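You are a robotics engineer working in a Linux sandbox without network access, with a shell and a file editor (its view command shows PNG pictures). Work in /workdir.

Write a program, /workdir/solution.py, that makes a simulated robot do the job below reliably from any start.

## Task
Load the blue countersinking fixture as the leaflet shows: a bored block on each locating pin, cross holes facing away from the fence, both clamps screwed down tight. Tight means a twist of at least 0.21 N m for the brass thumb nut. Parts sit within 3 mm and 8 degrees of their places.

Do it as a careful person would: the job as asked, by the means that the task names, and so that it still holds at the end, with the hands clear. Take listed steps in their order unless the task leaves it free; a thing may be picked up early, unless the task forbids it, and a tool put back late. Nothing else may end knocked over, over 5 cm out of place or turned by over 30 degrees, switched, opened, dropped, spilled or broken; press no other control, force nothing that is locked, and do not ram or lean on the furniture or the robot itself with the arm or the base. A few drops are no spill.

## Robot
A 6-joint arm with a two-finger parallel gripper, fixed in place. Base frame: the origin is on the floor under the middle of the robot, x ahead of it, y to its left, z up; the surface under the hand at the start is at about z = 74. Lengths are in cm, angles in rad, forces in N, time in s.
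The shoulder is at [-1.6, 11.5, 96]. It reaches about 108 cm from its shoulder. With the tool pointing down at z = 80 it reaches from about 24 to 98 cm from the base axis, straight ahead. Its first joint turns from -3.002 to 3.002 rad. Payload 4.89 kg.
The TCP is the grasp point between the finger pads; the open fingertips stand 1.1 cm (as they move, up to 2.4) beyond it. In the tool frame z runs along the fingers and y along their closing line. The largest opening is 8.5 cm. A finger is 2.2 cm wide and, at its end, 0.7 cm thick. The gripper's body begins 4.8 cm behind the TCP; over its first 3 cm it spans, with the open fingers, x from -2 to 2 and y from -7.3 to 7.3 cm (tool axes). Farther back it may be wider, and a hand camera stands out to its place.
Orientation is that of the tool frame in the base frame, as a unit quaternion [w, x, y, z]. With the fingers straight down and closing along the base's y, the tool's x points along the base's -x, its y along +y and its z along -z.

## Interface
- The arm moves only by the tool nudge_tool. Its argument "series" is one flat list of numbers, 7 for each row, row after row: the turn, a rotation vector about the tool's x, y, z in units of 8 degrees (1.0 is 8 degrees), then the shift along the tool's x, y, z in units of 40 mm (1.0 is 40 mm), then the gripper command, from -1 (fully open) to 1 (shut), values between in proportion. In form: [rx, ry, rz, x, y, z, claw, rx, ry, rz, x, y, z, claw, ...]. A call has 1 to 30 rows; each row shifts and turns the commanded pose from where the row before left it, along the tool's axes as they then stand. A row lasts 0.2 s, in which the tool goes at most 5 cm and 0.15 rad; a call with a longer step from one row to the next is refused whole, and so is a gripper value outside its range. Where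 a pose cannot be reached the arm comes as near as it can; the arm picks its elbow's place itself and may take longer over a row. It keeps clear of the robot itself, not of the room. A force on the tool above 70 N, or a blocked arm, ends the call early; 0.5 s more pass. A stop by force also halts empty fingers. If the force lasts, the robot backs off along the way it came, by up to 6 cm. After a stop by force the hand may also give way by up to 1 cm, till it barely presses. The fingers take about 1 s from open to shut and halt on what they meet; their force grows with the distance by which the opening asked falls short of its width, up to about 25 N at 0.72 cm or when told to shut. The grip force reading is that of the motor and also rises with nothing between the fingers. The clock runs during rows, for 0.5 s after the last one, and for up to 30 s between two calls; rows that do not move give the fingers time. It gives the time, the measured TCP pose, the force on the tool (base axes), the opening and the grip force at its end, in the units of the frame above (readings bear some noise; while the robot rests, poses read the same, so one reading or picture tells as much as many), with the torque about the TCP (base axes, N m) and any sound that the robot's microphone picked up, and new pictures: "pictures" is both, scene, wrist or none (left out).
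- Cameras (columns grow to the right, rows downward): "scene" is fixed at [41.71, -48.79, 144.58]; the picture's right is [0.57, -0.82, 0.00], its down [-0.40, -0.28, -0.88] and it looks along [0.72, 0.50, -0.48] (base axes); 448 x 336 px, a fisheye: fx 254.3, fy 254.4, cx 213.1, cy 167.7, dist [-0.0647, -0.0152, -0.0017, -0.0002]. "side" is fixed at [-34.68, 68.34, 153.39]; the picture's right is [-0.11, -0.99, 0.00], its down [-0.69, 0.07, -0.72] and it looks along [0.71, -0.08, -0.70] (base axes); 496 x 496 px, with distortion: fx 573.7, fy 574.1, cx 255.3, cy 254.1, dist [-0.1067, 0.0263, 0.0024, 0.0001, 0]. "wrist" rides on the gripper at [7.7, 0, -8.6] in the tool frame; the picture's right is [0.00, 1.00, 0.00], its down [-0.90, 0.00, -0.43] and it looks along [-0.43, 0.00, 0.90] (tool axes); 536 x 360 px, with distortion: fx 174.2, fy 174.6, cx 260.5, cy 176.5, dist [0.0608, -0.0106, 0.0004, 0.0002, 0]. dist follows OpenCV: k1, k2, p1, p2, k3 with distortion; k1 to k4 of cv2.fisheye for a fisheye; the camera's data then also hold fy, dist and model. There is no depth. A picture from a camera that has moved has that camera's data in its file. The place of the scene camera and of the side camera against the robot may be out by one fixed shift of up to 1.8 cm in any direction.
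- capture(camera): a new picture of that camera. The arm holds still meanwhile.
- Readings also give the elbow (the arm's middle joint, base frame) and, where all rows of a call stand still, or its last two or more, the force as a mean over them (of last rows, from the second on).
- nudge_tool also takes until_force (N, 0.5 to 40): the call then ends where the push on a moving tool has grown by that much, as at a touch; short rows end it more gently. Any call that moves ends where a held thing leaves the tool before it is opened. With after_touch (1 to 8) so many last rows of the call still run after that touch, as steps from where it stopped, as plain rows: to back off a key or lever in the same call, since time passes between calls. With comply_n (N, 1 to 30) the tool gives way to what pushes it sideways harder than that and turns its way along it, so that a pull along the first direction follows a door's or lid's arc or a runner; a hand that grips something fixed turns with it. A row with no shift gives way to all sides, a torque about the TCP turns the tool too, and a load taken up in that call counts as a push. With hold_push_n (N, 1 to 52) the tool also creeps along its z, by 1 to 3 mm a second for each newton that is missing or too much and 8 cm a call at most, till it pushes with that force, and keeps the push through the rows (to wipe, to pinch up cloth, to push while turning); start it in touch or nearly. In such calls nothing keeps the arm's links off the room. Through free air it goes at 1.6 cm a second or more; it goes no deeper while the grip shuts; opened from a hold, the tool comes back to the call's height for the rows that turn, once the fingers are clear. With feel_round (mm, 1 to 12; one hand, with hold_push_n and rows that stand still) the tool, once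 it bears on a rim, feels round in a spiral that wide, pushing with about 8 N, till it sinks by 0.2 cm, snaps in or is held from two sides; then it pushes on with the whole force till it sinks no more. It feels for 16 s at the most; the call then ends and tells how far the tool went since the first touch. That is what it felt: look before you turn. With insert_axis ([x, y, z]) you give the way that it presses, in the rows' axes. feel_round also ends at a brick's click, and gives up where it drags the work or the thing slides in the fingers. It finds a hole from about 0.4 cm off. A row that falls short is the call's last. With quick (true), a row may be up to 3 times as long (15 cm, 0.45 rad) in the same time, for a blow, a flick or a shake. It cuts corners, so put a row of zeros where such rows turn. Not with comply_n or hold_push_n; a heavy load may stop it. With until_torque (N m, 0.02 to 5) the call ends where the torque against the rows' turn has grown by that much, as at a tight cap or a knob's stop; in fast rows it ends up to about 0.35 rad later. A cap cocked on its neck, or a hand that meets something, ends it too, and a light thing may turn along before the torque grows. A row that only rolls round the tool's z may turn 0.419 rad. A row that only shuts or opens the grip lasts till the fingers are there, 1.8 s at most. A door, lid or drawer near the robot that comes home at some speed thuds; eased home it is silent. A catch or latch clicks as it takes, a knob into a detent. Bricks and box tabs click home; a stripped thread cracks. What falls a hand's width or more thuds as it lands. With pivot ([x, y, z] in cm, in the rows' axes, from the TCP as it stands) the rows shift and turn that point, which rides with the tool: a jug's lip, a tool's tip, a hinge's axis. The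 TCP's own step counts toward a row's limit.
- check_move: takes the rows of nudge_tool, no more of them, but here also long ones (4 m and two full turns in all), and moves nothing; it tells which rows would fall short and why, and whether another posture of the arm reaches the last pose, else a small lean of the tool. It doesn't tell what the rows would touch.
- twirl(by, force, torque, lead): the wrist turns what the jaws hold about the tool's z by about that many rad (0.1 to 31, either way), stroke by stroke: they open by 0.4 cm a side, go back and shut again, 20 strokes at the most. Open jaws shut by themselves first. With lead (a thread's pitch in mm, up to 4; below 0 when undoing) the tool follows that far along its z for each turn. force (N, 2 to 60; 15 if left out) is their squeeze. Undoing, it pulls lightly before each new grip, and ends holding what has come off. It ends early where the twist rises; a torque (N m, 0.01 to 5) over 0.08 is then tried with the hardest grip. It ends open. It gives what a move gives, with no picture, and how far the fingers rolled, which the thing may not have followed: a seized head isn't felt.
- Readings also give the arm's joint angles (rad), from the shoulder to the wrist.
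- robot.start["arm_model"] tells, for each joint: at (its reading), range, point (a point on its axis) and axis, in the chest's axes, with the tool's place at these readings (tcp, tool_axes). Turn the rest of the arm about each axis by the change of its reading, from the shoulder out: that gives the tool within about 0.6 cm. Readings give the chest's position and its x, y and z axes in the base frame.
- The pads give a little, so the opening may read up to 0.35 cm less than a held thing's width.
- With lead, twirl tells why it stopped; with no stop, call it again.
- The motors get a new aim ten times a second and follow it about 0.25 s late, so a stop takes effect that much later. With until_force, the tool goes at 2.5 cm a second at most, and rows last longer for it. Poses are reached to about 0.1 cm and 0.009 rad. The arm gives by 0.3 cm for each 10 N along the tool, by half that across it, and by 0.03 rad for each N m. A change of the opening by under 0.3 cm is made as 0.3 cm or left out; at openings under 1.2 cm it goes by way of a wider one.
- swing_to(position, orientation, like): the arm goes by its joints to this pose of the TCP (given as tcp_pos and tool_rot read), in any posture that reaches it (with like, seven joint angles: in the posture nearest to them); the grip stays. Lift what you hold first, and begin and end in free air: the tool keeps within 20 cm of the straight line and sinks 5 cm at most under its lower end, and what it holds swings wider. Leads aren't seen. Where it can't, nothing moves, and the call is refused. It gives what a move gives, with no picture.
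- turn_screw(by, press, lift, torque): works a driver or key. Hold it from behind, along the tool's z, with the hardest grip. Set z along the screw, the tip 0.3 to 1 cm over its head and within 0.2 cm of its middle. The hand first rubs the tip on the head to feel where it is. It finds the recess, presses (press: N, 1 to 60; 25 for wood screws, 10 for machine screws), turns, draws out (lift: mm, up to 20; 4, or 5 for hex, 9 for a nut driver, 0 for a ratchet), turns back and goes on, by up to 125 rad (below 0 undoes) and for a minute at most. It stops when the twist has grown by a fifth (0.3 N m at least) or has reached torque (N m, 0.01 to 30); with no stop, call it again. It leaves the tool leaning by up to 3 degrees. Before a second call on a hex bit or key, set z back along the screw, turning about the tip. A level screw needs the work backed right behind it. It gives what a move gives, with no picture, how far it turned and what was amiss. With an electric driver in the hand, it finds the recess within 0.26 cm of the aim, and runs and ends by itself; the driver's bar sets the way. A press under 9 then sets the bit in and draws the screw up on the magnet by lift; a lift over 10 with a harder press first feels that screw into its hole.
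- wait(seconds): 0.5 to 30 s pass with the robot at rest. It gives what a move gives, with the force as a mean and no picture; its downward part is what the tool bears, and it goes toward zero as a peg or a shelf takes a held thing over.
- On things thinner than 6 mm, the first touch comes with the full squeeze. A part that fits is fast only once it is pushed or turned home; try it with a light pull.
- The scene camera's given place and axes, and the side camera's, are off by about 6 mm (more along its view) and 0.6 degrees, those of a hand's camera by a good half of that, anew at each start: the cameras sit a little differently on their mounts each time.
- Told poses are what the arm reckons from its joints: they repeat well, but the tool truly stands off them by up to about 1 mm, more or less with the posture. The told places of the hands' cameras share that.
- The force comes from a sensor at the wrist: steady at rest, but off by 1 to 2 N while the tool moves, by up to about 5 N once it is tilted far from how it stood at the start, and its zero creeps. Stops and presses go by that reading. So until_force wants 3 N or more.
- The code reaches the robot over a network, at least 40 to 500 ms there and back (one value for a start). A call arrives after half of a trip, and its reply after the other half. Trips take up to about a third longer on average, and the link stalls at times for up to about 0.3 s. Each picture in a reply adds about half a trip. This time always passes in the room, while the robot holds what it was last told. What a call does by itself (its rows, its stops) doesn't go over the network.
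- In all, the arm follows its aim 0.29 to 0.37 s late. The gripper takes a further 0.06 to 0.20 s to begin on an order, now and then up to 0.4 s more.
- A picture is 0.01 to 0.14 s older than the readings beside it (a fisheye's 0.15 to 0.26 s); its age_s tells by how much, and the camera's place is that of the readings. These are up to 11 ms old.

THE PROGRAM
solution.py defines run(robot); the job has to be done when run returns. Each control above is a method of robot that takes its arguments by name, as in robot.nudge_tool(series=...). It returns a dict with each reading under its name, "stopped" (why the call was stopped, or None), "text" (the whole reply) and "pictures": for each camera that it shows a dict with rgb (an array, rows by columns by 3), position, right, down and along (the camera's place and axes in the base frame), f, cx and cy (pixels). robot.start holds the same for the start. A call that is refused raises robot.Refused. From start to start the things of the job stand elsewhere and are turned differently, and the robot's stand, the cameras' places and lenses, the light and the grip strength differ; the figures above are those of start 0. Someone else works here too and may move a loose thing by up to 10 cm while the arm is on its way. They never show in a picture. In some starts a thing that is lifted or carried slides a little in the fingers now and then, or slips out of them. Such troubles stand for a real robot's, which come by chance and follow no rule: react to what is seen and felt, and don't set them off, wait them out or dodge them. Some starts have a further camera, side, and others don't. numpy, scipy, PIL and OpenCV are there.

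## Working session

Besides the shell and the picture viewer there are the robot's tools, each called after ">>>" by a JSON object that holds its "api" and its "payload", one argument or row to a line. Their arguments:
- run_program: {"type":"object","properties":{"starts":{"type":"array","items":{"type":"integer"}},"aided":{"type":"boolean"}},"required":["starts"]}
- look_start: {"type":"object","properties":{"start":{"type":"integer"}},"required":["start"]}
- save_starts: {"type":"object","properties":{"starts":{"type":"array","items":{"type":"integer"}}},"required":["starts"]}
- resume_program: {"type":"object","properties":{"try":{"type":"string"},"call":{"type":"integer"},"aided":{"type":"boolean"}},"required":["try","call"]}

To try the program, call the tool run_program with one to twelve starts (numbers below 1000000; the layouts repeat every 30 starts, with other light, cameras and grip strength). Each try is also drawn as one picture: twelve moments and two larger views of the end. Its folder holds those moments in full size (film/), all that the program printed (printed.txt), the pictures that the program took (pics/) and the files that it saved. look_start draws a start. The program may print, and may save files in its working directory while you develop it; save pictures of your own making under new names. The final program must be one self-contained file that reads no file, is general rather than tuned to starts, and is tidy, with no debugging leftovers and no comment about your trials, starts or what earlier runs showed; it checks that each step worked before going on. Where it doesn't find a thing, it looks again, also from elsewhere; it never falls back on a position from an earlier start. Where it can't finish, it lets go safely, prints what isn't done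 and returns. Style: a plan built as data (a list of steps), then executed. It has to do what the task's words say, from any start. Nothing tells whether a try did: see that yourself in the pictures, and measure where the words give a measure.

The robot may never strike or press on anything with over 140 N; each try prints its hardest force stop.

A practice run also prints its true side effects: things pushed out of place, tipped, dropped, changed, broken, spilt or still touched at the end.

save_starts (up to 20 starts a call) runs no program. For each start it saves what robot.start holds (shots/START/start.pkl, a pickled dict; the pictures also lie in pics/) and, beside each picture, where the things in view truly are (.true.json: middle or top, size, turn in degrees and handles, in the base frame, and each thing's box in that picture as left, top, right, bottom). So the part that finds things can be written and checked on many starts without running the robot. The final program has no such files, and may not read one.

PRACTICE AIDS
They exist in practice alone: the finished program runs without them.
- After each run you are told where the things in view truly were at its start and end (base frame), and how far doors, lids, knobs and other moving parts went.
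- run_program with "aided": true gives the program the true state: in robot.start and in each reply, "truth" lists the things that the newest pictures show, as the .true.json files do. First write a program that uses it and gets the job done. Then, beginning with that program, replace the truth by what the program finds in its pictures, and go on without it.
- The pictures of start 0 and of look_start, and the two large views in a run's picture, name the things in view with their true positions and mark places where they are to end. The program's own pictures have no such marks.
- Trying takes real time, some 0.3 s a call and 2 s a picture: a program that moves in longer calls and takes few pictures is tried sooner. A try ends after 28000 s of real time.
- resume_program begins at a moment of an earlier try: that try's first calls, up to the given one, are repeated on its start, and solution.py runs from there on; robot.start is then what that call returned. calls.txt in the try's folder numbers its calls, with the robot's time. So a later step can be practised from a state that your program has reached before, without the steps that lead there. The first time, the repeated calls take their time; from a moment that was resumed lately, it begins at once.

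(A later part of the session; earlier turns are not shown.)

```bash
cd /workdir; cat src/30_camera.py
```

```text
# --------------------------------------------------------------------------- wrist camera

CAMERA_AXES = Rotation.from_matrix([[0, -0.9, -0.43], [1, 0, 0], [0, -0.43, 0.9]]).as_matrix()
CAMERA_PLACE = np.array([7.7, 0.0, -8.7])

# Colours as log(red / green), log(blue / green) and log(green), each less that of the bench's wood.
WOOD_FROM_GREY = np.array([0.145, -0.22, 1.2])
STAINS = (
    ("wood", (-0.06, -0.08, -1.2), (0.05, 0.10, 0.5)),
    ("green", (-0.90, -0.10, -2.0), (-0.28, 0.32, 0.5)),
    ("blue", (-1.20, 0.42, -2.0), (-0.26, 1.40, 1.0)),
    ("beech", (0.05, -0.30, -0.9), (0.17, -0.06, 0.5)),
    ("copper", (0.17, -1.60, -2.0), (0.90, -0.08, 1.0)),
    ("brass", (-0.15, -1.60, -1.2), (0.16, -0.28, 1.0)),
    ("steel", (-0.27, 0.15, -0.15), (-0.08, 0.44, 1.5)),
    ("black", (-0.30, 0.15, -2.0), (-0.08, 0.55, -0.1)),
    ("black", (-0.30, 0.02, -2.0), (0.04, 0.55, -0.75)),  # upright faces, lit by the bench
)


class View:
    """One wrist picture.  `mount` holds the camera's shift and turn off its drawn place."""

    def __init__(self, reading, mount):
        picture = reading["pictures"]["wrist"]
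        self.rgb = np.asarray(picture["rgb"], np.float32)
        self.focal = np.array([picture["f"], picture.get("fy", picture["f"])])
        self.middle = np.array([picture["cx"], picture["cy"]])
        self.dist = np.r_[picture.get("dist", []), np.zeros(5)][:5]
        told = Rotation.from_matrix(np.c_[picture["right"], picture["down"], picture["along"]])
        self.tool = Frame(np.array(reading["tcp_pos"], float), told.as_matrix() @ CAMERA_AXES.T)
        self.opening = reading["width"]
        self.set_mount(mount)
        self.mask_hand()
        self.stains = self.sort_colours()

    def set_mount(self, mount):
        self.camera = self.tool.times(Frame(CAMERA_PLACE + mount[:3], CAMERA_AXES @ turn(mount[3:])))

    def mask_hand(self):
        hand = [self.tool.world(solid) for solid in finger_solids(self.opening) + [PALM]]
        self.hand = cv2.dilate(self.outline(hand), disc(2))

    def sort_colours(self):
        """A mask for each stain.  The grey hand, then the wood itself, set the white balance."""
        red, green, blue = cv2.split(np.log(cv2.GaussianBlur(self.rgb, (0, 0), 0.7) + 3))
        tint = cv2.merge([red - green, blue - green, green])
        wood = np.median(tint[cv2.erode(self.hand, disc(12)) > 0], axis=0) + WOOD_FROM_GREY
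        for spread in (0.1, 0.06):
            near = (np.abs(tint - wood)[..., :2].max(2) < spread) & (self.hand == 0)
            if near.sum() > 4000:
                wood = np.median(tint[near], axis=0)
        stains = {}
        for name, low, high in STAINS:
            stains[name] = stains.get(name, 0) | cv2.inRange(tint - wood, low, high)
        return stains

    def project(self, points):
        """Pixels of points; what is behind the lens or far off its axis lands outside the picture."""
        local = self.camera.local(points)
        depth = np.maximum(local[..., 2], 1e-3)
        x, y = local[..., 0] / depth, local[..., 1] / depth
        r2 = np.minimum(x * x + y * y, 3.6)
        k1, k2, p1, p2, k3 = self.dist
        scale = 1 + r2 * (k1 + r2 * (k2 + r2 * k3))
        xy = np.where(r2 < 3.6, x * y, 0)
        bent = np.stack([x * scale + 2 * p1 * xy + p2 * (r2 + 2 * np.minimum(x * x, r2)),
                         y * scale + 2 * p2 * xy + p1 * (r2 + 2 * np.minimum(y * y, r2))], -1)
        return np.clip(bent * self.focal + self.middle, -3000, 3000)

    def onto_level(self, points, z):
        """Where the lines of sight through some points meet a level plane."""
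        sight = points - self.camera.pos
        return self.camera.pos + sight * ((z - self.camera.pos[2]) / sight[:, 2:])

    def outline(self, solids):
        """Mask of the pixels that convex solids cover."""
        mask = np.zeros(self.rgb.shape[:2], np.uint8)
        for solid in solids:
            ahead = solid[self.camera.local(solid)[:, 2] > 0.3]
            if len(ahead) >= 3:
                paint(mask, self.project(ahead))
        return mask

    def sample(self, points, image, hidden=0):
        """An image of this view at a 2-D array of points, and which of them are in sight."""
        pixels = self.project(points).astype(np.float32)
        values = cv2.remap(image, pixels, None, cv2.INTER_LINEAR, borderMode=cv2.BORDER_REPLICATE)
        seen = cv2.remap(self.hand | hidden, pixels, None, cv2.INTER_NEAREST, borderValue=1) == 0
        return values, seen

    def share(self, stain, points, hidden=0):
        """How much of a stain there is at the points, from 0 to 1, and which are in sight."""
        values, seen = self.sample(points, self.stains[stain], hidden)
        return values * seen / np.float32(255), seen

    def pixel_size(self, point):
        return np.linalg.norm(point - self.camera.pos) / self.focal[0]


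def find_hole(view, guess, radius, search):
    """The middle of a dark round hole in a level face near `guess`, or None."""
    step = radius / 10
    points = level_grid(guess, search + 1.6 * radius, step)
    grey = view.rgb.mean(2)
    patch, seen = view.sample(points, grey)
    hole, half = np.pad(disc(9.7), 7), 16
    match = cv2.matchTemplate(patch, 1 - hole.astype(np.float32), cv2.TM_CCOEFF_NORMED)
    match *= cv2.erode(seen.astype(np.uint8), np.ones_like(hole))[half:-half, half:-half]
    _, score, _, (column, row) = cv2.minMaxLoc(match)
    if score < 0.72:
        return None
    centre = points[row + half, column + half].copy()
    spokes, radii = ring(1.0, 0.0, 32), np.linspace(0.45, 1.55, 45) * radius
    terms = np.c_[spokes[:, :2], np.ones(len(spokes))]
    for _ in range(3):
        pixels = view.project(centre + spokes[:, None] * radii[None, :, None])
        profile = cv2.remap(grey, pixels.astype(np.float32), None, cv2.INTER_CUBIC)
        rise = np.maximum(profile[:, 4:] - profile[:, :-4], 1e-3) ** 3
        edge = rise @ radii[2:-2] / rise.sum(1)
        fit = np.linalg.lstsq(terms, edge, rcond=None)[0]
        centre[:2] += fit[:2]
    round_enough = np.std(edge - terms @ fit) < max(0.03, 0.25 * view.pixel_size(centre))
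    return centre if round_enough and abs(fit[2] - radius) < 0.2 * radius else None


# --------------------------------------------------------------------------- the fixture

def blue_bars(view, bench):
    """Blue patches that could be all or part of the fixture, best first, as (frame, length)."""
    step = 0.25
    points = level_grid(np.r_[view.tool.pos[:2], bench + PLATE_TOP], 60, step)
    blue = (view.share("blue", points)[0] > 0.5).astype(np.uint8)
    blue = cv2.morphologyEx(blue, cv2.MORPH_CLOSE, np.ones((7, 7), np.uint8))
    blue = cv2.morphologyEx(blue, cv2.MORPH_OPEN, np.ones((11, 11), np.uint8))
    bars = []
    for contour in cv2.findContours(blue, cv2.RETR_EXTERNAL, cv2.CHAIN_APPROX_NONE)[0]:
        corners = cv2.boxPoints(cv2.minAreaRect(contour)) * step + points[0, 0, :2]
        short, long = sorted((corners[1] - corners[0], corners[2] - corners[1]), key=np.linalg.norm)
        length, width = np.linalg.norm(long), np.linalg.norm(short)
        if 11 < length < 35 and 4 < width < 11.5:
            bars.append((Frame.level([*corners.mean(0), bench], math.atan2(long[1], long[0])), length))
    return sorted(bars, key=lambda bar: abs(bar[1] - 28))


def fixture_in(view, bar):
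    """The fixture's frame if a blue bar has its row of four holes, else None."""
    found = [(x, find_hole(view, bar.at(x, 0, PLATE_TOP), HOLE_RADIUS, 2.0)) for x in HOLES_X]
    found = [(x, hole) for x, hole in found if hole is not None]
    if len(found) < 3:
        return None
    terms = np.array([[1.0, x] for x, _ in found])
    holes = np.array([hole[:2] for _, hole in found])
    middle, along = np.linalg.lstsq(terms, holes, rcond=None)[0]
    if abs(np.linalg.norm(along) - 1) > 0.08 or np.abs(terms @ [middle, along] - holes).max() > 0.3:
        return None
    frames = [Frame.level([*middle, bar.pos[2]], math.atan2(along[1], along[0]) + flip)
              for flip in (0, math.pi)]

    def blue_on_fence(frame):
        strip = grid(frame.at(0, 2.9, PLATE_TOP + 1.6), frame.rot[:, 0], frame.rot[:, 1], 12, 0.3, 0.15)
        return view.share("blue", strip)[0].mean()

    return min(frames, key=blue_on_fence)


def calibrate(views, fixture, mount, bench=None):
    """Fit the camera's mount and the fixture's frame to the holes in all views.

    `bench` is the bench's height, if it has been felt.
    """
    values = np.r_[mount, fixture.pos[:2], bench or fixture.pos[2], fixture.yaw]
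    for search in (1.2, 0.3):
        sightings = []
        for view, x in itertools.product(views, HOLES_X):
            guess = fixture.at(x, 0, PLATE_TOP)
            sight = guess - view.camera.pos
            if -sight[2] > 0.55 * np.linalg.norm(sight):
                hole = find_hole(view, guess, HOLE_RADIUS, search)
                if hole is not None:
                    sightings.append((view, x, view.project(hole)))
        if len(sightings) < 10:
            raise Trouble("the fixture's holes are not seen well enough")

        def misses(trial):
            frame = Frame.level(trial[6:9], trial[9])
            for view in views:
                view.set_mount(trial[:6])
            pixels = [view.project(frame.at(x, 0, PLATE_TOP)) - pixel for view, x, pixel in sightings]
            priors = np.r_[0.2 * trial[:3], 15 * trial[3:6], 20 * (trial[8] - bench) if bench else 0]
            return np.concatenate([*pixels, priors])

        values = least_squares(misses, values, loss="cauchy", f_scale=0.4).x
        fixture = Frame.level(values[6:9], values[9])
    return values[:6], fixture
```

```bash
cd /workdir; cat src/40_parts.py
```

```text
# --------------------------------------------------------------------------- parts

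def tilted(degrees):
    """The direction in a part that points up when its axis is tilted that far toward its x."""
    return np.array([-math.sin(math.radians(degrees)), 0.0, math.cos(math.radians(degrees))])


@dataclass(frozen=True, eq=False)
class Kind:
    """A sort of part.  Its frame lies in the middle of its widest piece, with z along its axis."""
    name: str
    count: int
    stain: str
    solids: tuple          # convex pieces, from the bottom up
    rests: tuple           # ways to lie, each as the direction that points up; the first is upright
    symmetry: float = 0.0  # the least turn about z that leaves its shape as it was; 0 if round
    bore: float = 0.0
    mirror: bool = False   # its sides mirror the bench, so only the top shows its stain
    tips: float = 0.0      # how low on the upright part the fingertips go
    max_lean: float = 0.0  # of the hand that grips the upright part

    @cached_property
    def points(self):
        return np.concatenate(self.solids)

    @cached_property
    def cloud(self):
        return filled(self.solids, 0.2)

    @cached_property
    def radius(self):
        return np.hypot(*self.points[:, :2].T).max()

    def height_at(self, rest):
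        return -(self.points @ rest).min()

    def lying(self, rest, spot, yaw):
        """The frame of a part that rests on a spot."""
        axis = np.cross(rest, UP) if abs(rest[2]) < 0.99 else heading(math.pi / 2)
        rot = turn(UP * yaw) @ turn(axis / np.linalg.norm(axis) * math.acos(rest[2]))
        return Frame(spot + UP * self.height_at(rest), rot)


PIN = Kind("locating pin", 4, "copper",
           (lathe((0.36, -1.9), (0.475, -1.6), (0.475, -0.4)), lathe((1.2, -0.4), (1.2, 0.4)),
            lathe((0.625, 0.4), (0.625, 1.5), (0.3, 2.1))),
           (UP, tilted(63), tilted(90), tilted(114)), tips=0.7, max_lean=0.55)
BLOCK = Kind("bored block", 4, "steel", (box(-2.1, 2.1, -2.1, 2.1, -1.8, 1.8),),
             (UP, tilted(90)), symmetry=math.pi / 2, bore=0.63, mirror=True, tips=0.0, max_lean=0.66)
CLAMP = Kind("clamp", 2, "black",
             (np.r_[box(-1.0, 1.0, -1.5, 1.5, -1.4, -1.4), box(-1.25, 1.25, -1.5, 1.5, -0.6, -0.6)],
              box(-2.2, 2.2, -1.5, 1.5, -0.6, 0.6)),
             (UP, heading(math.pi / 2), tilted(90), -UP), symmetry=math.pi, bore=0.45,
             tips=-0.42, max_lean=0.55)
WASHER = Kind("washer", 2, "steel", (lathe((1.25, -0.25), (1.25, 0.25)),), (UP,),
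              bore=0.47, mirror=True, tips=-0.17, max_lean=0.33)
NUT = Kind("thumb nut", 2, "brass", (lathe((1.0, -1.1), (1.0, -0.6)), lathe((1.5, -0.6), (1.5, 0.6))),
           (UP, tilted(90), -UP), bore=0.43, tips=-0.55, max_lean=0.44)
STAND = Kind("pin stand", 1, "beech", (box(-8.4, 8.4, -2.4, 2.4, -1.0, 1.0),), (UP,), symmetry=math.pi)
FIXTURE = Kind("fixture", 1, "blue",
               (box(-14, 14, -4, 4, 0, PLATE_TOP), box(-15.8, 15.8, -1.3, 1.3, 0, 1.2),
                box(-14, 14, 2.25, 3.45, PLATE_TOP, 3.95),
                *(lathe((0.4, PLATE_TOP), (0.4, STUD_TOP)) + [x, 0, 0] for x in STUDS_X)), (UP,))


@dataclass(eq=False)
class Part:
    kind: Kind
    frame: Frame
    match: float = 1.0   # how well it fits the pictures
    faced: bool = False  # a block's cross hole is known to be on its -y side

    @property
    def pos(self):
        return self.frame.pos

    @property
    def solids(self):
        return [self.frame.world(solid) for solid in self.kind.solids]

    def top_face(self, solid):
        """The corners of a piece's level top, if it has one."""
        heights = solid @ self.frame.rot[2]
        top = solid[heights > heights.max() - 0.45]
        flat = np.abs(self.frame.rot[2]).max() > 0.99 and (self.kind.symmetry or self.stands)
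        return top if flat else None

    @property
    def stands(self):
        return abs(self.frame.rot[2, 2]) > 0.9

    @property
    def bore_rim(self):
        """The upper rim of the hole through the part, if that looks up."""
        if self.kind.bore and self.stands:
            ends = self.kind.points[:, 2]
            return ring(self.kind.bore, ends.max() if self.frame.rot[2, 2] > 0 else ends.min())
        return None


def screened(view, things, point):
    """Mask of what stands between the camera and a point."""
    screens = []
    for thing in things:
        target, eye = thing.frame.local(np.array([point, view.camera.pos]))
        for solid in thing.kind.solids:
            nearest = np.clip(target, solid.min(0), solid.max(0))
            if (eye - nearest) @ (target - nearest) <= 0:
                screens.append(thing.frame.world(solid))
    return view.outline(screens)


def candidates(kind, views, centre, half):
    """Spots on the level of `centre` where the views agree on a patch of the kind's stain."""
    step = 0.25
    top = max(kind.solids, key=lambda solid: np.ptp(solid[:, 0]))[:, 2].max()
    points = level_grid(centre + UP * (kind.height_at(UP) + top - 0.2), half, step)
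    total, weights = 0, 1e-9
    for view in views:
        share, seen = view.share(kind.stain, points)
        weight = seen / np.linalg.norm(points - view.camera.pos, axis=2) ** 4
        total, weights = total + share * weight * 1e6, weights + weight * 1e6
    stain = (total / weights).astype(np.float32)
    inner, outer = disc(0.9 * kind.radius / step), disc((kind.radius + 1.2) / step)
    response = (1.6 * cv2.filter2D(stain, -1, inner / inner.sum())
                - 1.6 * cv2.filter2D(stain, -1, outer / outer.sum()))
    peaks = (response > 0.16) & (response >= cv2.dilate(response, inner))
    return [np.r_[spot[:2], centre[2]] for spot in points[peaks][np.argsort(-response[peaks])]]


def match_shape(kind, frames, views, others, search=1.2):
    """Of some frames, each free to shift on its level, the one that best explains the stain.

    The part's `match` tells how well it does; None if the part would be mostly out of sight.
    """
    step = 0.1 if kind.radius < 4 else 0.3
    slack, half = round(search / step), np.linalg.norm(kind.points, axis=1).max() + 1.6
    level = frames[0].pos
    points = level_grid(level, half + slack * step, step)
    patches = [(view, *view.share(kind.stain, points, screened(view, others, level))) for view in views]

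    def drawn(part, view, whole=False):
        def pixels(solid):
            return (view.onto_level(part.frame.world(solid), level[2]) - points[0, 0])[:, :2] / step - slack

        mask = np.zeros((len(points) - 2 * slack,) * 2, np.float32)
        for solid in kind.solids:
            top = part.top_face(solid) if kind.mirror and not whole else None
            paint(mask, pixels(solid if top is None else top))
        if kind.mirror and not whole and part.stands:
            paint(mask, pixels(part.bore_rim), 0)
        return mask

    trials = []
    for frame in frames:
        part = Part(kind, frame)
        gain = sum(cv2.matchTemplate(2 * share - seen, drawn(part, view), cv2.TM_CCORR)
                   for view, share, seen in patches)
        trials.append((*cv2.minMaxLoc(gain)[1::2], part))
    _, (column, row), part = max(trials, key=lambda trial: trial[0])
    found = expected = stray = in_sight = 0
    for view, share, seen in patches:
        mask, whole = drawn(part, view), drawn(part, view, whole=True)
        window = np.s_[row:row + len(mask), column:column + len(mask)]
        fringe = cv2.dilate(whole, disc(0.7 / step)) - cv2.dilate(whole, disc(0.15 / step))
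        found += (share[window] * mask).sum()
        expected += (seen[window] * mask).sum()
        stray += (share[window] * fringe).sum()
        in_sight = max(in_sight, (seen[window] * mask).sum() / mask.sum())
    if in_sight < 0.45:
        return None
    shift = np.array([column - slack, row - slack, 0, 0, 0, 0]) * step
    return Part(kind, part.frame.moved(shift), found / (expected + stray))


def visible_edges(part, view, hidden):
    """Points along the edges that a view shows, in the part's frame, and their normals in the picture."""
    eye = part.frame.local(view.camera.pos)
    shapes = [(solid, solid) for solid in part.kind.solids]
    shapes += [(part.top_face(solid), solid) for solid in part.kind.solids]
    shapes.append((part.bore_rim, None))
    edges, normals = [], []
    for shape, owner in shapes:
        if shape is None:
            continue
        cover = [] if owner is None else [
            part.frame.world(solid) for solid in part.kind.solids if solid is not owner
            and (solid[:, 2].mean() - owner[:, 2].mean()) * (eye[2] - owner[:, 2].mean()) > 0]
        covered = view.hand | hidden | view.outline(cover)
        pixels = view.project(part.frame.world(shape)).astype(np.float32)
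        hull = cv2.convexHull(pixels, returnPoints=False)[:, 0]
        for a, b in zip(hull, np.roll(hull, 1)):
            along = pixels[b] - pixels[a]
            count = math.ceil(np.linalg.norm(along) / 2)
            for share in (np.arange(count) + 0.5) / max(count, 1):
                point = shape[a] + share * (shape[b] - shape[a])
                column, row = np.round(pixels[a] + share * along).astype(int)
                if 3 < row < covered.shape[0] - 4 and 3 < column < covered.shape[1] - 4 \
                        and not covered[row, column]:
                    edges.append(point)
                    normals.append(np.array([along[1], -along[0]]) / np.linalg.norm(along))
    return np.reshape(edges, (-1, 3)), np.reshape(normals, (-1, 2))


def fit_edges(part, views, others, freedoms, reaches=(2.5, 1.5, 1.2)):
    """Move a part until its edges lie on those of the pictures.

    Each row of `freedoms` is a likely step of the part (shift and turn).  Returns the part
    with the share of its edges that were found.
    """
    start, amounts = part.frame, np.zeros(len(freedoms))
    hidden = [screened(view, others, part.pos) for view in views]
    found = 0.0
    for reach in reaches:
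        part = replace(part, frame=start.moved(amounts @ freedoms))
        offsets = np.arange(-reach - 0.5, reach + 0.51, 0.125)
        rows, misses, weights = [], [], []
        for view, mask in zip(views, hidden):
            edges, normals = visible_edges(part, view, mask)
            if len(edges) == 0:
                continue
            pixels = view.project(part.frame.world(edges))
            line = (pixels[:, None] + normals[:, None] * offsets[:, None]).astype(np.float32)
            profile = cv2.remap(np.sqrt(view.rgb), line, None, cv2.INTER_CUBIC)
            rise = np.linalg.norm(profile[:, 8:] - profile[:, :-8], axis=2)
            peak = rise.argmax(1)
            misses.append(offsets[4:-4][peak])
            weights.append(np.clip(rise.max(1) - 0.4, 0, 1) * (peak > 0) * (peak < rise.shape[1] - 1))
            rows.append(np.array([((view.project(part.frame.moved(0.05 * step).world(edges)) - pixels)
                                   * normals).sum(1) / 0.05 for step in freedoms]).T)
        if not rows:
            break
        rows, misses, weights = map(np.concatenate, (rows, misses, weights))
        change = np.zeros(len(freedoms))
        for _ in range(6):
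            trust = weights / (1 + ((misses - rows @ change) / 0.5) ** 2)
            change = np.linalg.solve(rows.T * trust @ rows + np.eye(len(freedoms)),
                                     rows.T * trust @ misses - amounts)
        amounts += change
        found = np.mean((weights > 0.1) & (np.abs(misses - rows @ change) < 0.7))
    return replace(part, frame=start.moved(amounts @ freedoms)), found


ON_A_LEVEL = np.diag([0.5, 0.5, 0, 0, 0, 0.2])[[0, 1, 5]]


def best_views(views, point, count=3):
    """The nearest views that have a point well in sight."""
    patch = level_grid(point, 1.5, 1.5)
    clear = [view for view in views if view.share("wood", patch)[1].mean() > 0.6]
    return sorted(clear, key=lambda view: view.pixel_size(point))[:count]


def locate(kind, spot, views, others):
    """The part of this kind that rests near a spot, or None."""
    views = best_views(views, spot + UP * kind.height_at(UP))
    fits = []
    for rest in kind.rests if views else ():
        span = kind.symmetry if abs(rest[2]) > 0.99 else 2 * math.pi
        frames = [kind.lying(rest, spot, yaw) for yaw in np.arange(0, span or 0.1, math.pi / 18)]
        part = match_shape(kind, frames, views, others)
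        if part and part.match > 0.5:
            part, edges = fit_edges(part, views, others, ON_A_LEVEL)
            fits.append(replace(part, match=part.match * edges))
    return max(fits, key=lambda fit: fit.match + 0.08 * (fit.frame.tilt < 0.1), default=None)


def sits(part, view, others):
    """Whether a picture shows the edges and the stain of a part in this very place."""
    seen, edges = fit_edges(part, [view], others, np.diag([0.05, 0.05, 0.3, 0, 0, 0.05])[[0, 1, 2, 5]])
    faces = [part.top_face(solid) if part.kind.mirror else solid for solid in part.kind.solids]
    mask = view.outline(map(seen.frame.world, faces)) > (view.hand | screened(view, others, part.pos))
    stain = np.count_nonzero(view.stains[part.kind.stain][mask]) / max(mask.sum(), 1)
    return edges > 0.4 and edges + stain > 1.0 and abs(seen.pos[2] - part.pos[2]) < 0.45


def cross_hole_evidence(block, view, others):
    """For each side of a block, how dark a spot its middle has; NaN where it is not seen well."""
    evidence = np.full(4, np.nan)
    hidden = screened(view, others, block.pos)
    spot = np.pad(disc(3.2), 6).astype(np.float32)
    around = (disc(9) - np.pad(disc(6), 3)).astype(np.float32)
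    for side in range(4):
        normal = block.frame.rot @ heading(side * math.pi / 2)
        middle = block.pos + 2.1 * normal
        sight = view.camera.pos - middle
        if sight @ normal > np.linalg.norm(sight) * max(0.43, 2.8 * view.pixel_size(middle)):
            face = grid(middle, np.cross(UP, normal), UP, 0.96, 0.96, 0.08)
            grey, seen = view.sample(face, view.rgb.mean(2), hidden)
            if seen.all():
                means = [cv2.matchTemplate(grey, part / part.sum(), cv2.TM_CCORR) for part in (spot, around)]
                evidence[side] = (1 - means[0] / means[1]).max()
    return evidence
```

```bash
cd /workdir; cat src/50_plan.py
```

```text
# --------------------------------------------------------------------------- room to move

CELL = 0.25
MAP_HALF = np.array([54.0, 36.0])
MARGINS = (0.25, 0.5, 0.75, 1.25, 2.0)
MARGIN_COST = {0.25: 3.0, 0.5: 1.2, 0.75: 0.5, 1.25: 0.15, 2.0: 0.0, 0: math.inf}


def chart(fixture, views, known):
    """Maps in the fixture's frame: heights of whatever is not a known thing, and bare bench."""
    points = grid(fixture.pos, fixture.rot[:, 0], fixture.rot[:, 1], *MAP_HALF, 2 * CELL)
    solids = [solid for thing in known for solid in thing.solids]
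    benches = [cv2.morphologyEx(view.stains["wood"] | view.stains["green"], cv2.MORPH_OPEN, disc(2))
               for view in views]
    bare = taken = np.zeros(points.shape[:2], bool)
    for view, bench in zip(views, benches):
        share, seen = view.sample(points, bench)
        bare = bare | (seen & (share > 127))
        taken = taken | view.sample(points, bench, cv2.dilate(view.outline(solids), disc(4)))[1]
    taken = (taken & ~bare & (np.cumsum(bare, axis=0) > 0)).astype(np.uint8)
    for thing in known[1:]:
        paint(taken, (fixture.local(np.concatenate(thing.solids))[:, :2] + MAP_HALF) / (2 * CELL), 0)
    taken = cv2.morphologyEx(taken, cv2.MORPH_OPEN, np.ones((3, 3), np.uint8)) > 0
    heights, solid = np.zeros(taken.shape, np.float32), taken
    for z in (1.5, 3, 5, 8, 11, 14, 18, 22, 28):
        heights[solid] = z
        for view, bench in zip(views, benches):
            share, seen = view.sample(points + UP * z, bench)
            solid = solid & ~(seen & (share > 127))
    # What begins a little behind the fixture and runs on is a leaflet, and those lean back.
    across = np.linspace(-MAP_HALF[1], MAP_HALF[1], len(heights))[:, None]
    foot = np.maximum.accumulate(np.where(taken, -MAP_HALF[1], across), axis=0)
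    heights = np.where((9 < foot) & (foot < 20), np.minimum(heights, 1 + 2.1 * (across - foot)), heights)
    size = tuple(np.round(2 * MAP_HALF / CELL).astype(int) + 1)
    return [cv2.resize(image.astype(np.float32), size, interpolation=cv2.INTER_NEAREST)
            for image in (heights, bare)]


class Room:
    """A height map of the bench, to keep the hand clear of what stands on it."""

    def __init__(self, fixture, heights, things):
        self.fixture, self.heights = fixture, heights.copy()
        solids = [fixture.local(solid) for thing in things for solid in thing.solids]
        for solid in solids:
            footprint = np.zeros_like(heights)
            paint(footprint, (solid[:, :2] + MAP_HALF) / CELL, solid[:, 2].max())
            np.maximum(self.heights, footprint, out=self.heights)
        self.grown = [cv2.dilate(self.heights, disc(margin / CELL)) for margin in MARGINS]

    def cells(self, points):
        """Map indices of some points, and their heights over the bench."""
        local = self.fixture.local(points)
        columns, rows = np.round(np.clip(local[:, :2] + MAP_HALF, 0, 2 * MAP_HALF) / CELL).astype(int).T
        return (rows, columns), local[:, 2]

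    @cached_property
    def space(self):
        """How far each cell is from anything that stands on the bench."""
        return cv2.distanceTransform((self.heights == 0).astype(np.uint8), cv2.DIST_L2, 5) * CELL

    def height_at(self, point):
        return self.heights[self.cells(point[None])[0]][0]

    def margin(self, points):
        """The widest of the margins by which the points stay clear sideways, or 0."""
        cells, z = self.cells(points)
        return max((margin for margin, grown in zip(MARGINS, self.grown) if (z > grown[cells]).all()),
                   default=0)

    def headroom(self, points):
        cells, z = self.cells(points)
        return (z - self.grown[-2][cells]).min()

    def sees(self, eye, target):
        cells, z = self.cells(np.linspace(eye, target, 80))
        return (z > self.heights[cells]).all()


# --------------------------------------------------------------------------- ways to grip and put

LEAN_RANGE = (-0.96, 0.7)
HOVER = 5.0
DETOUR = 8.0  # the cost of putting a part down to take it anew


@dataclass(frozen=True)
class Grip:
    """A way to hold a part: the tool's frame in that of the part."""
    tool: Frame
    width: float
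    upright: bool  # it holds the part as it must be held to be fitted
    opening: float = 0.0

    def pose(self, part):
        return Pose.of(part.frame.times(self.tool))

    @property
    def release(self):
        return self.width + 0.7

    def rests(self, kind):
        """The ways to lie into which this grip can turn a part."""
        return [rest for rest in kind.rests if abs(rest @ self.tool.rot[:, 1]) < 0.1
                and LEAN_RANGE[0] < holding(self, rest, 0, np.zeros(3)).lean < LEAN_RANGE[1]]

    def holds(self, opening):
        return abs(opening - self.width) < 0.1 + 0.08 * self.width


def grips(part):
    """All ways to take a part between the fingers, with a level closing line."""
    kind, up = part.kind, part.frame.rot[2]
    yaws = np.arange(0, 2 * math.pi - 0.01, math.pi / (2 if kind.symmetry or not part.stands else 12))
    for yaw, lean in itertools.product(yaws, np.arange(-28, 29) * 0.11):
        rot = Pose(np.zeros(3), yaw, lean).frame.rot
        world = Frame(part.pos, part.frame.rot @ rot)
        if abs(world.rot[2, 1]) > 0.05 or not LEAN_RANGE[0] < Pose.of(world).lean < LEAN_RANGE[1]:
            continue
        upright, tips = abs(lean) < kind.max_lean + 0.01, []
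        if upright:
            ahead = heading(yaw) * np.clip(2 * lean, -0.6, 0.6)
            tips = [ahead + UP * (kind.tips + 1.1 * abs(math.sin(lean)))]
        elif part.frame.tilt > 0.1:
            places = itertools.product((0, 1.1, -1.1), (0, 0.65, -0.65))
            for along, aside in places if kind is PIN else [(0, 0)]:
                tip = UP * along + rot @ [aside, 0, 0.35]
                lowest = kind.height_at(up) + tip @ up - 1.1 * abs(world.rot[2, 0])
                tips.append(tip + up * max(0.0, 0.15 - lowest))
        for tip in tips:
            x, y, z = Frame(tip, rot).local(kind.cloud).T
            pinched, passed = y[(np.abs(x) < 0.9) & (z < -0.15)], y[(np.abs(x) < 1.3) & (z < 0.05)]
            if len(pinched) and np.ptp(passed) - np.ptp(pinched) < 0.04:
                width = round(np.ptp(passed), 1)
                yield Grip(Frame(tip - rot[:, 2] * fingertip(width), rot), width, upright)


def price(option):
    return option[0]


def holding(grip, up, yaw, place):
    """The pose with this yaw that has the held part at `place`, with its direction `up` upward."""
    inward = grip.tool.inverse()
    up = inward.rot @ up
    pose = Pose(np.zeros(3), yaw, math.atan2(-up[0], -up[2]))
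    return pose.shifted(place - pose.frame.rot @ inward.pos)


def in_hand(part, grip, tool):
    return replace(part, frame=tool.times(grip.tool.inverse()))


class Planner:
    """Weighs poses by reach, by room around the hand and by how far they lean."""

    def __init__(self, arm, room):
        self.arm, self.room = arm, room

    def cost(self, pose, *openings, doubt=1.0):
        if not (LEAN_RANGE[0] < pose.lean < LEAN_RANGE[1]
                and self.arm.can_reach(pose) and self.arm.can_reach(pose.raised(HOVER))):
            return math.inf
        margin = self.room.margin(pose.frame.world(hand_points(*openings)))
        return doubt * MARGIN_COST[margin] + 2 * abs(pose.lean) + 0.1 * abs(self.arm.roll(pose))

    def picks(self, part):
        """The grips that can be had, as (cost, grip), cheapest first."""
        options = []
        for grip in grips(part):
            pose = grip.pose(part)
            cost, opening = min((self.cost(pose, grip.width, grip.width + gap) + extra, grip.width + gap)
                                for gap, extra in ((1.6, 0.0), (0.8, 0.6)))
            if cost < math.inf:
                cost += 2 * (not self.room.sees(pose.raised(HOVER).frame.world(CAMERA_PLACE), part.pos))
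                cost += 0 if grip.upright else 2 * abs(grip.tool.inverse().pos[0])
                options.append((cost, replace(grip, opening=opening)))
        return sorted(options, key=price)

    def fitting(self, part, grip, seat):
        """The best pose that has a held part on its seat, as (cost, pose)."""
        kind, offset = part.kind, Pose.of(grip.tool).yaw
        if not grip.upright or kind is BLOCK and not part.faced:
            return math.inf, None
        if kind is NUT:
            poses = [holding(grip, UP, self.arm.bearing(Pose(seat.pos, 0))[0] + STROKE / 2, seat.pos)]
            poses = [pose for pose in poses if abs(pose.lean) < 0.1]
        else:
            spins = {BLOCK: 1, CLAMP: 2}.get(kind, 24)
            poses = [holding(grip, UP, seat.yaw + offset + spin * 2 * math.pi / spins, seat.pos)
                     for spin in range(spins)]
        options = [(self.cost(pose.raised(0.1), grip.width, grip.release, doubt=0.25), pose)
                   for pose in poses]
        return min([(math.inf, None)] + options, key=price)

    def setting_down(self, part, grip, spots, limit=math.inf):
        """The poses that have a held part on a free spot, as (cost, pose); more upright is cheaper."""
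        options = []
        for rest, (rank, spot) in itertools.product(grip.rests(part.kind), enumerate(spots)):
            tilt = math.acos(rest[2])
            in_vain = tilt > part.frame.tilt - 0.2 and apart(spot, part.pos) < 5
            toll = DETOUR + 6 * tilt + 0.3 * rank + 5 * in_vain
            for yaw in np.arange(8) * math.pi / 4:
                pose = holding(grip, rest, yaw, spot + UP * part.kind.height_at(rest))
                if toll + 2 * abs(pose.lean) < limit:
                    options.append((toll + self.cost(pose.raised(0.5), grip.width, grip.width + 1.6), pose))
        return sorted((option for option in options if option[0] < limit), key=price)

    def prospect(self, part):
        """The cost of the best grip by which a part could next be turned more upright."""
        if part.frame.tilt < 0.1:
            return 0.0
        return next((cost for cost, grip in self.picks(part) for rest in grip.rests(part.kind)
                     if math.acos(rest[2]) < part.frame.tilt - 0.2), DETOUR)

    def sliding(self, part):
        """How shut fingertips can press on a hemmed-in part and slide it clear, as (pose, shift).

        What lies on a round side rolls under the fingertips, and soon out from under them.
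        """
        room, points = self.room, part.frame.world(part.kind.cloud)
        top = points[points[:, 2] > points[:, 2].max() - 0.1].mean(0)
        rolls = not (part.stands or part.kind.symmetry)
        shifts = []
        for way in ring(1.0, 0.0, 16):
            lengths = np.arange(0, 2.1 if rolls else 4.1, 0.5)
            gaps = [room.space[room.cells(points + way * length)[0]] for length in lengths]
            if all((gap == 0).sum() <= (gaps[0] == 0).sum() for gap in gaps):
                shifts += [(min(gap.min(), 2.5) - 0.15 * length, way, length)
                           for gap, length in zip(gaps, lengths) if length > 1.6]
        options = [(math.inf, None)]
        for gain, way, length in sorted(shifts, key=lambda shift: -shift[0])[:5]:
            for yaw, lean, aside in itertools.product(np.arange(12) * math.pi / 6, (0, 0.3), (0, 0.4, 0.8)):
                pose, edge = Pose(np.zeros(3), yaw, lean), np.array([1.1 * (lean > 0), 0, fingertip(0)])
                pose = pose.shifted(top + way * aside - pose.frame.world(edge))
                cost = max(self.cost(pose.shifted(way * by), 0) for by in (0, length / 2, length))
                cost += 2 * aside - 3 * gain - 2 * rolls * abs(heading(yaw) @ way)
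                options.append((cost, (pose, way * length)))
        return min(options, key=price)[1]
```

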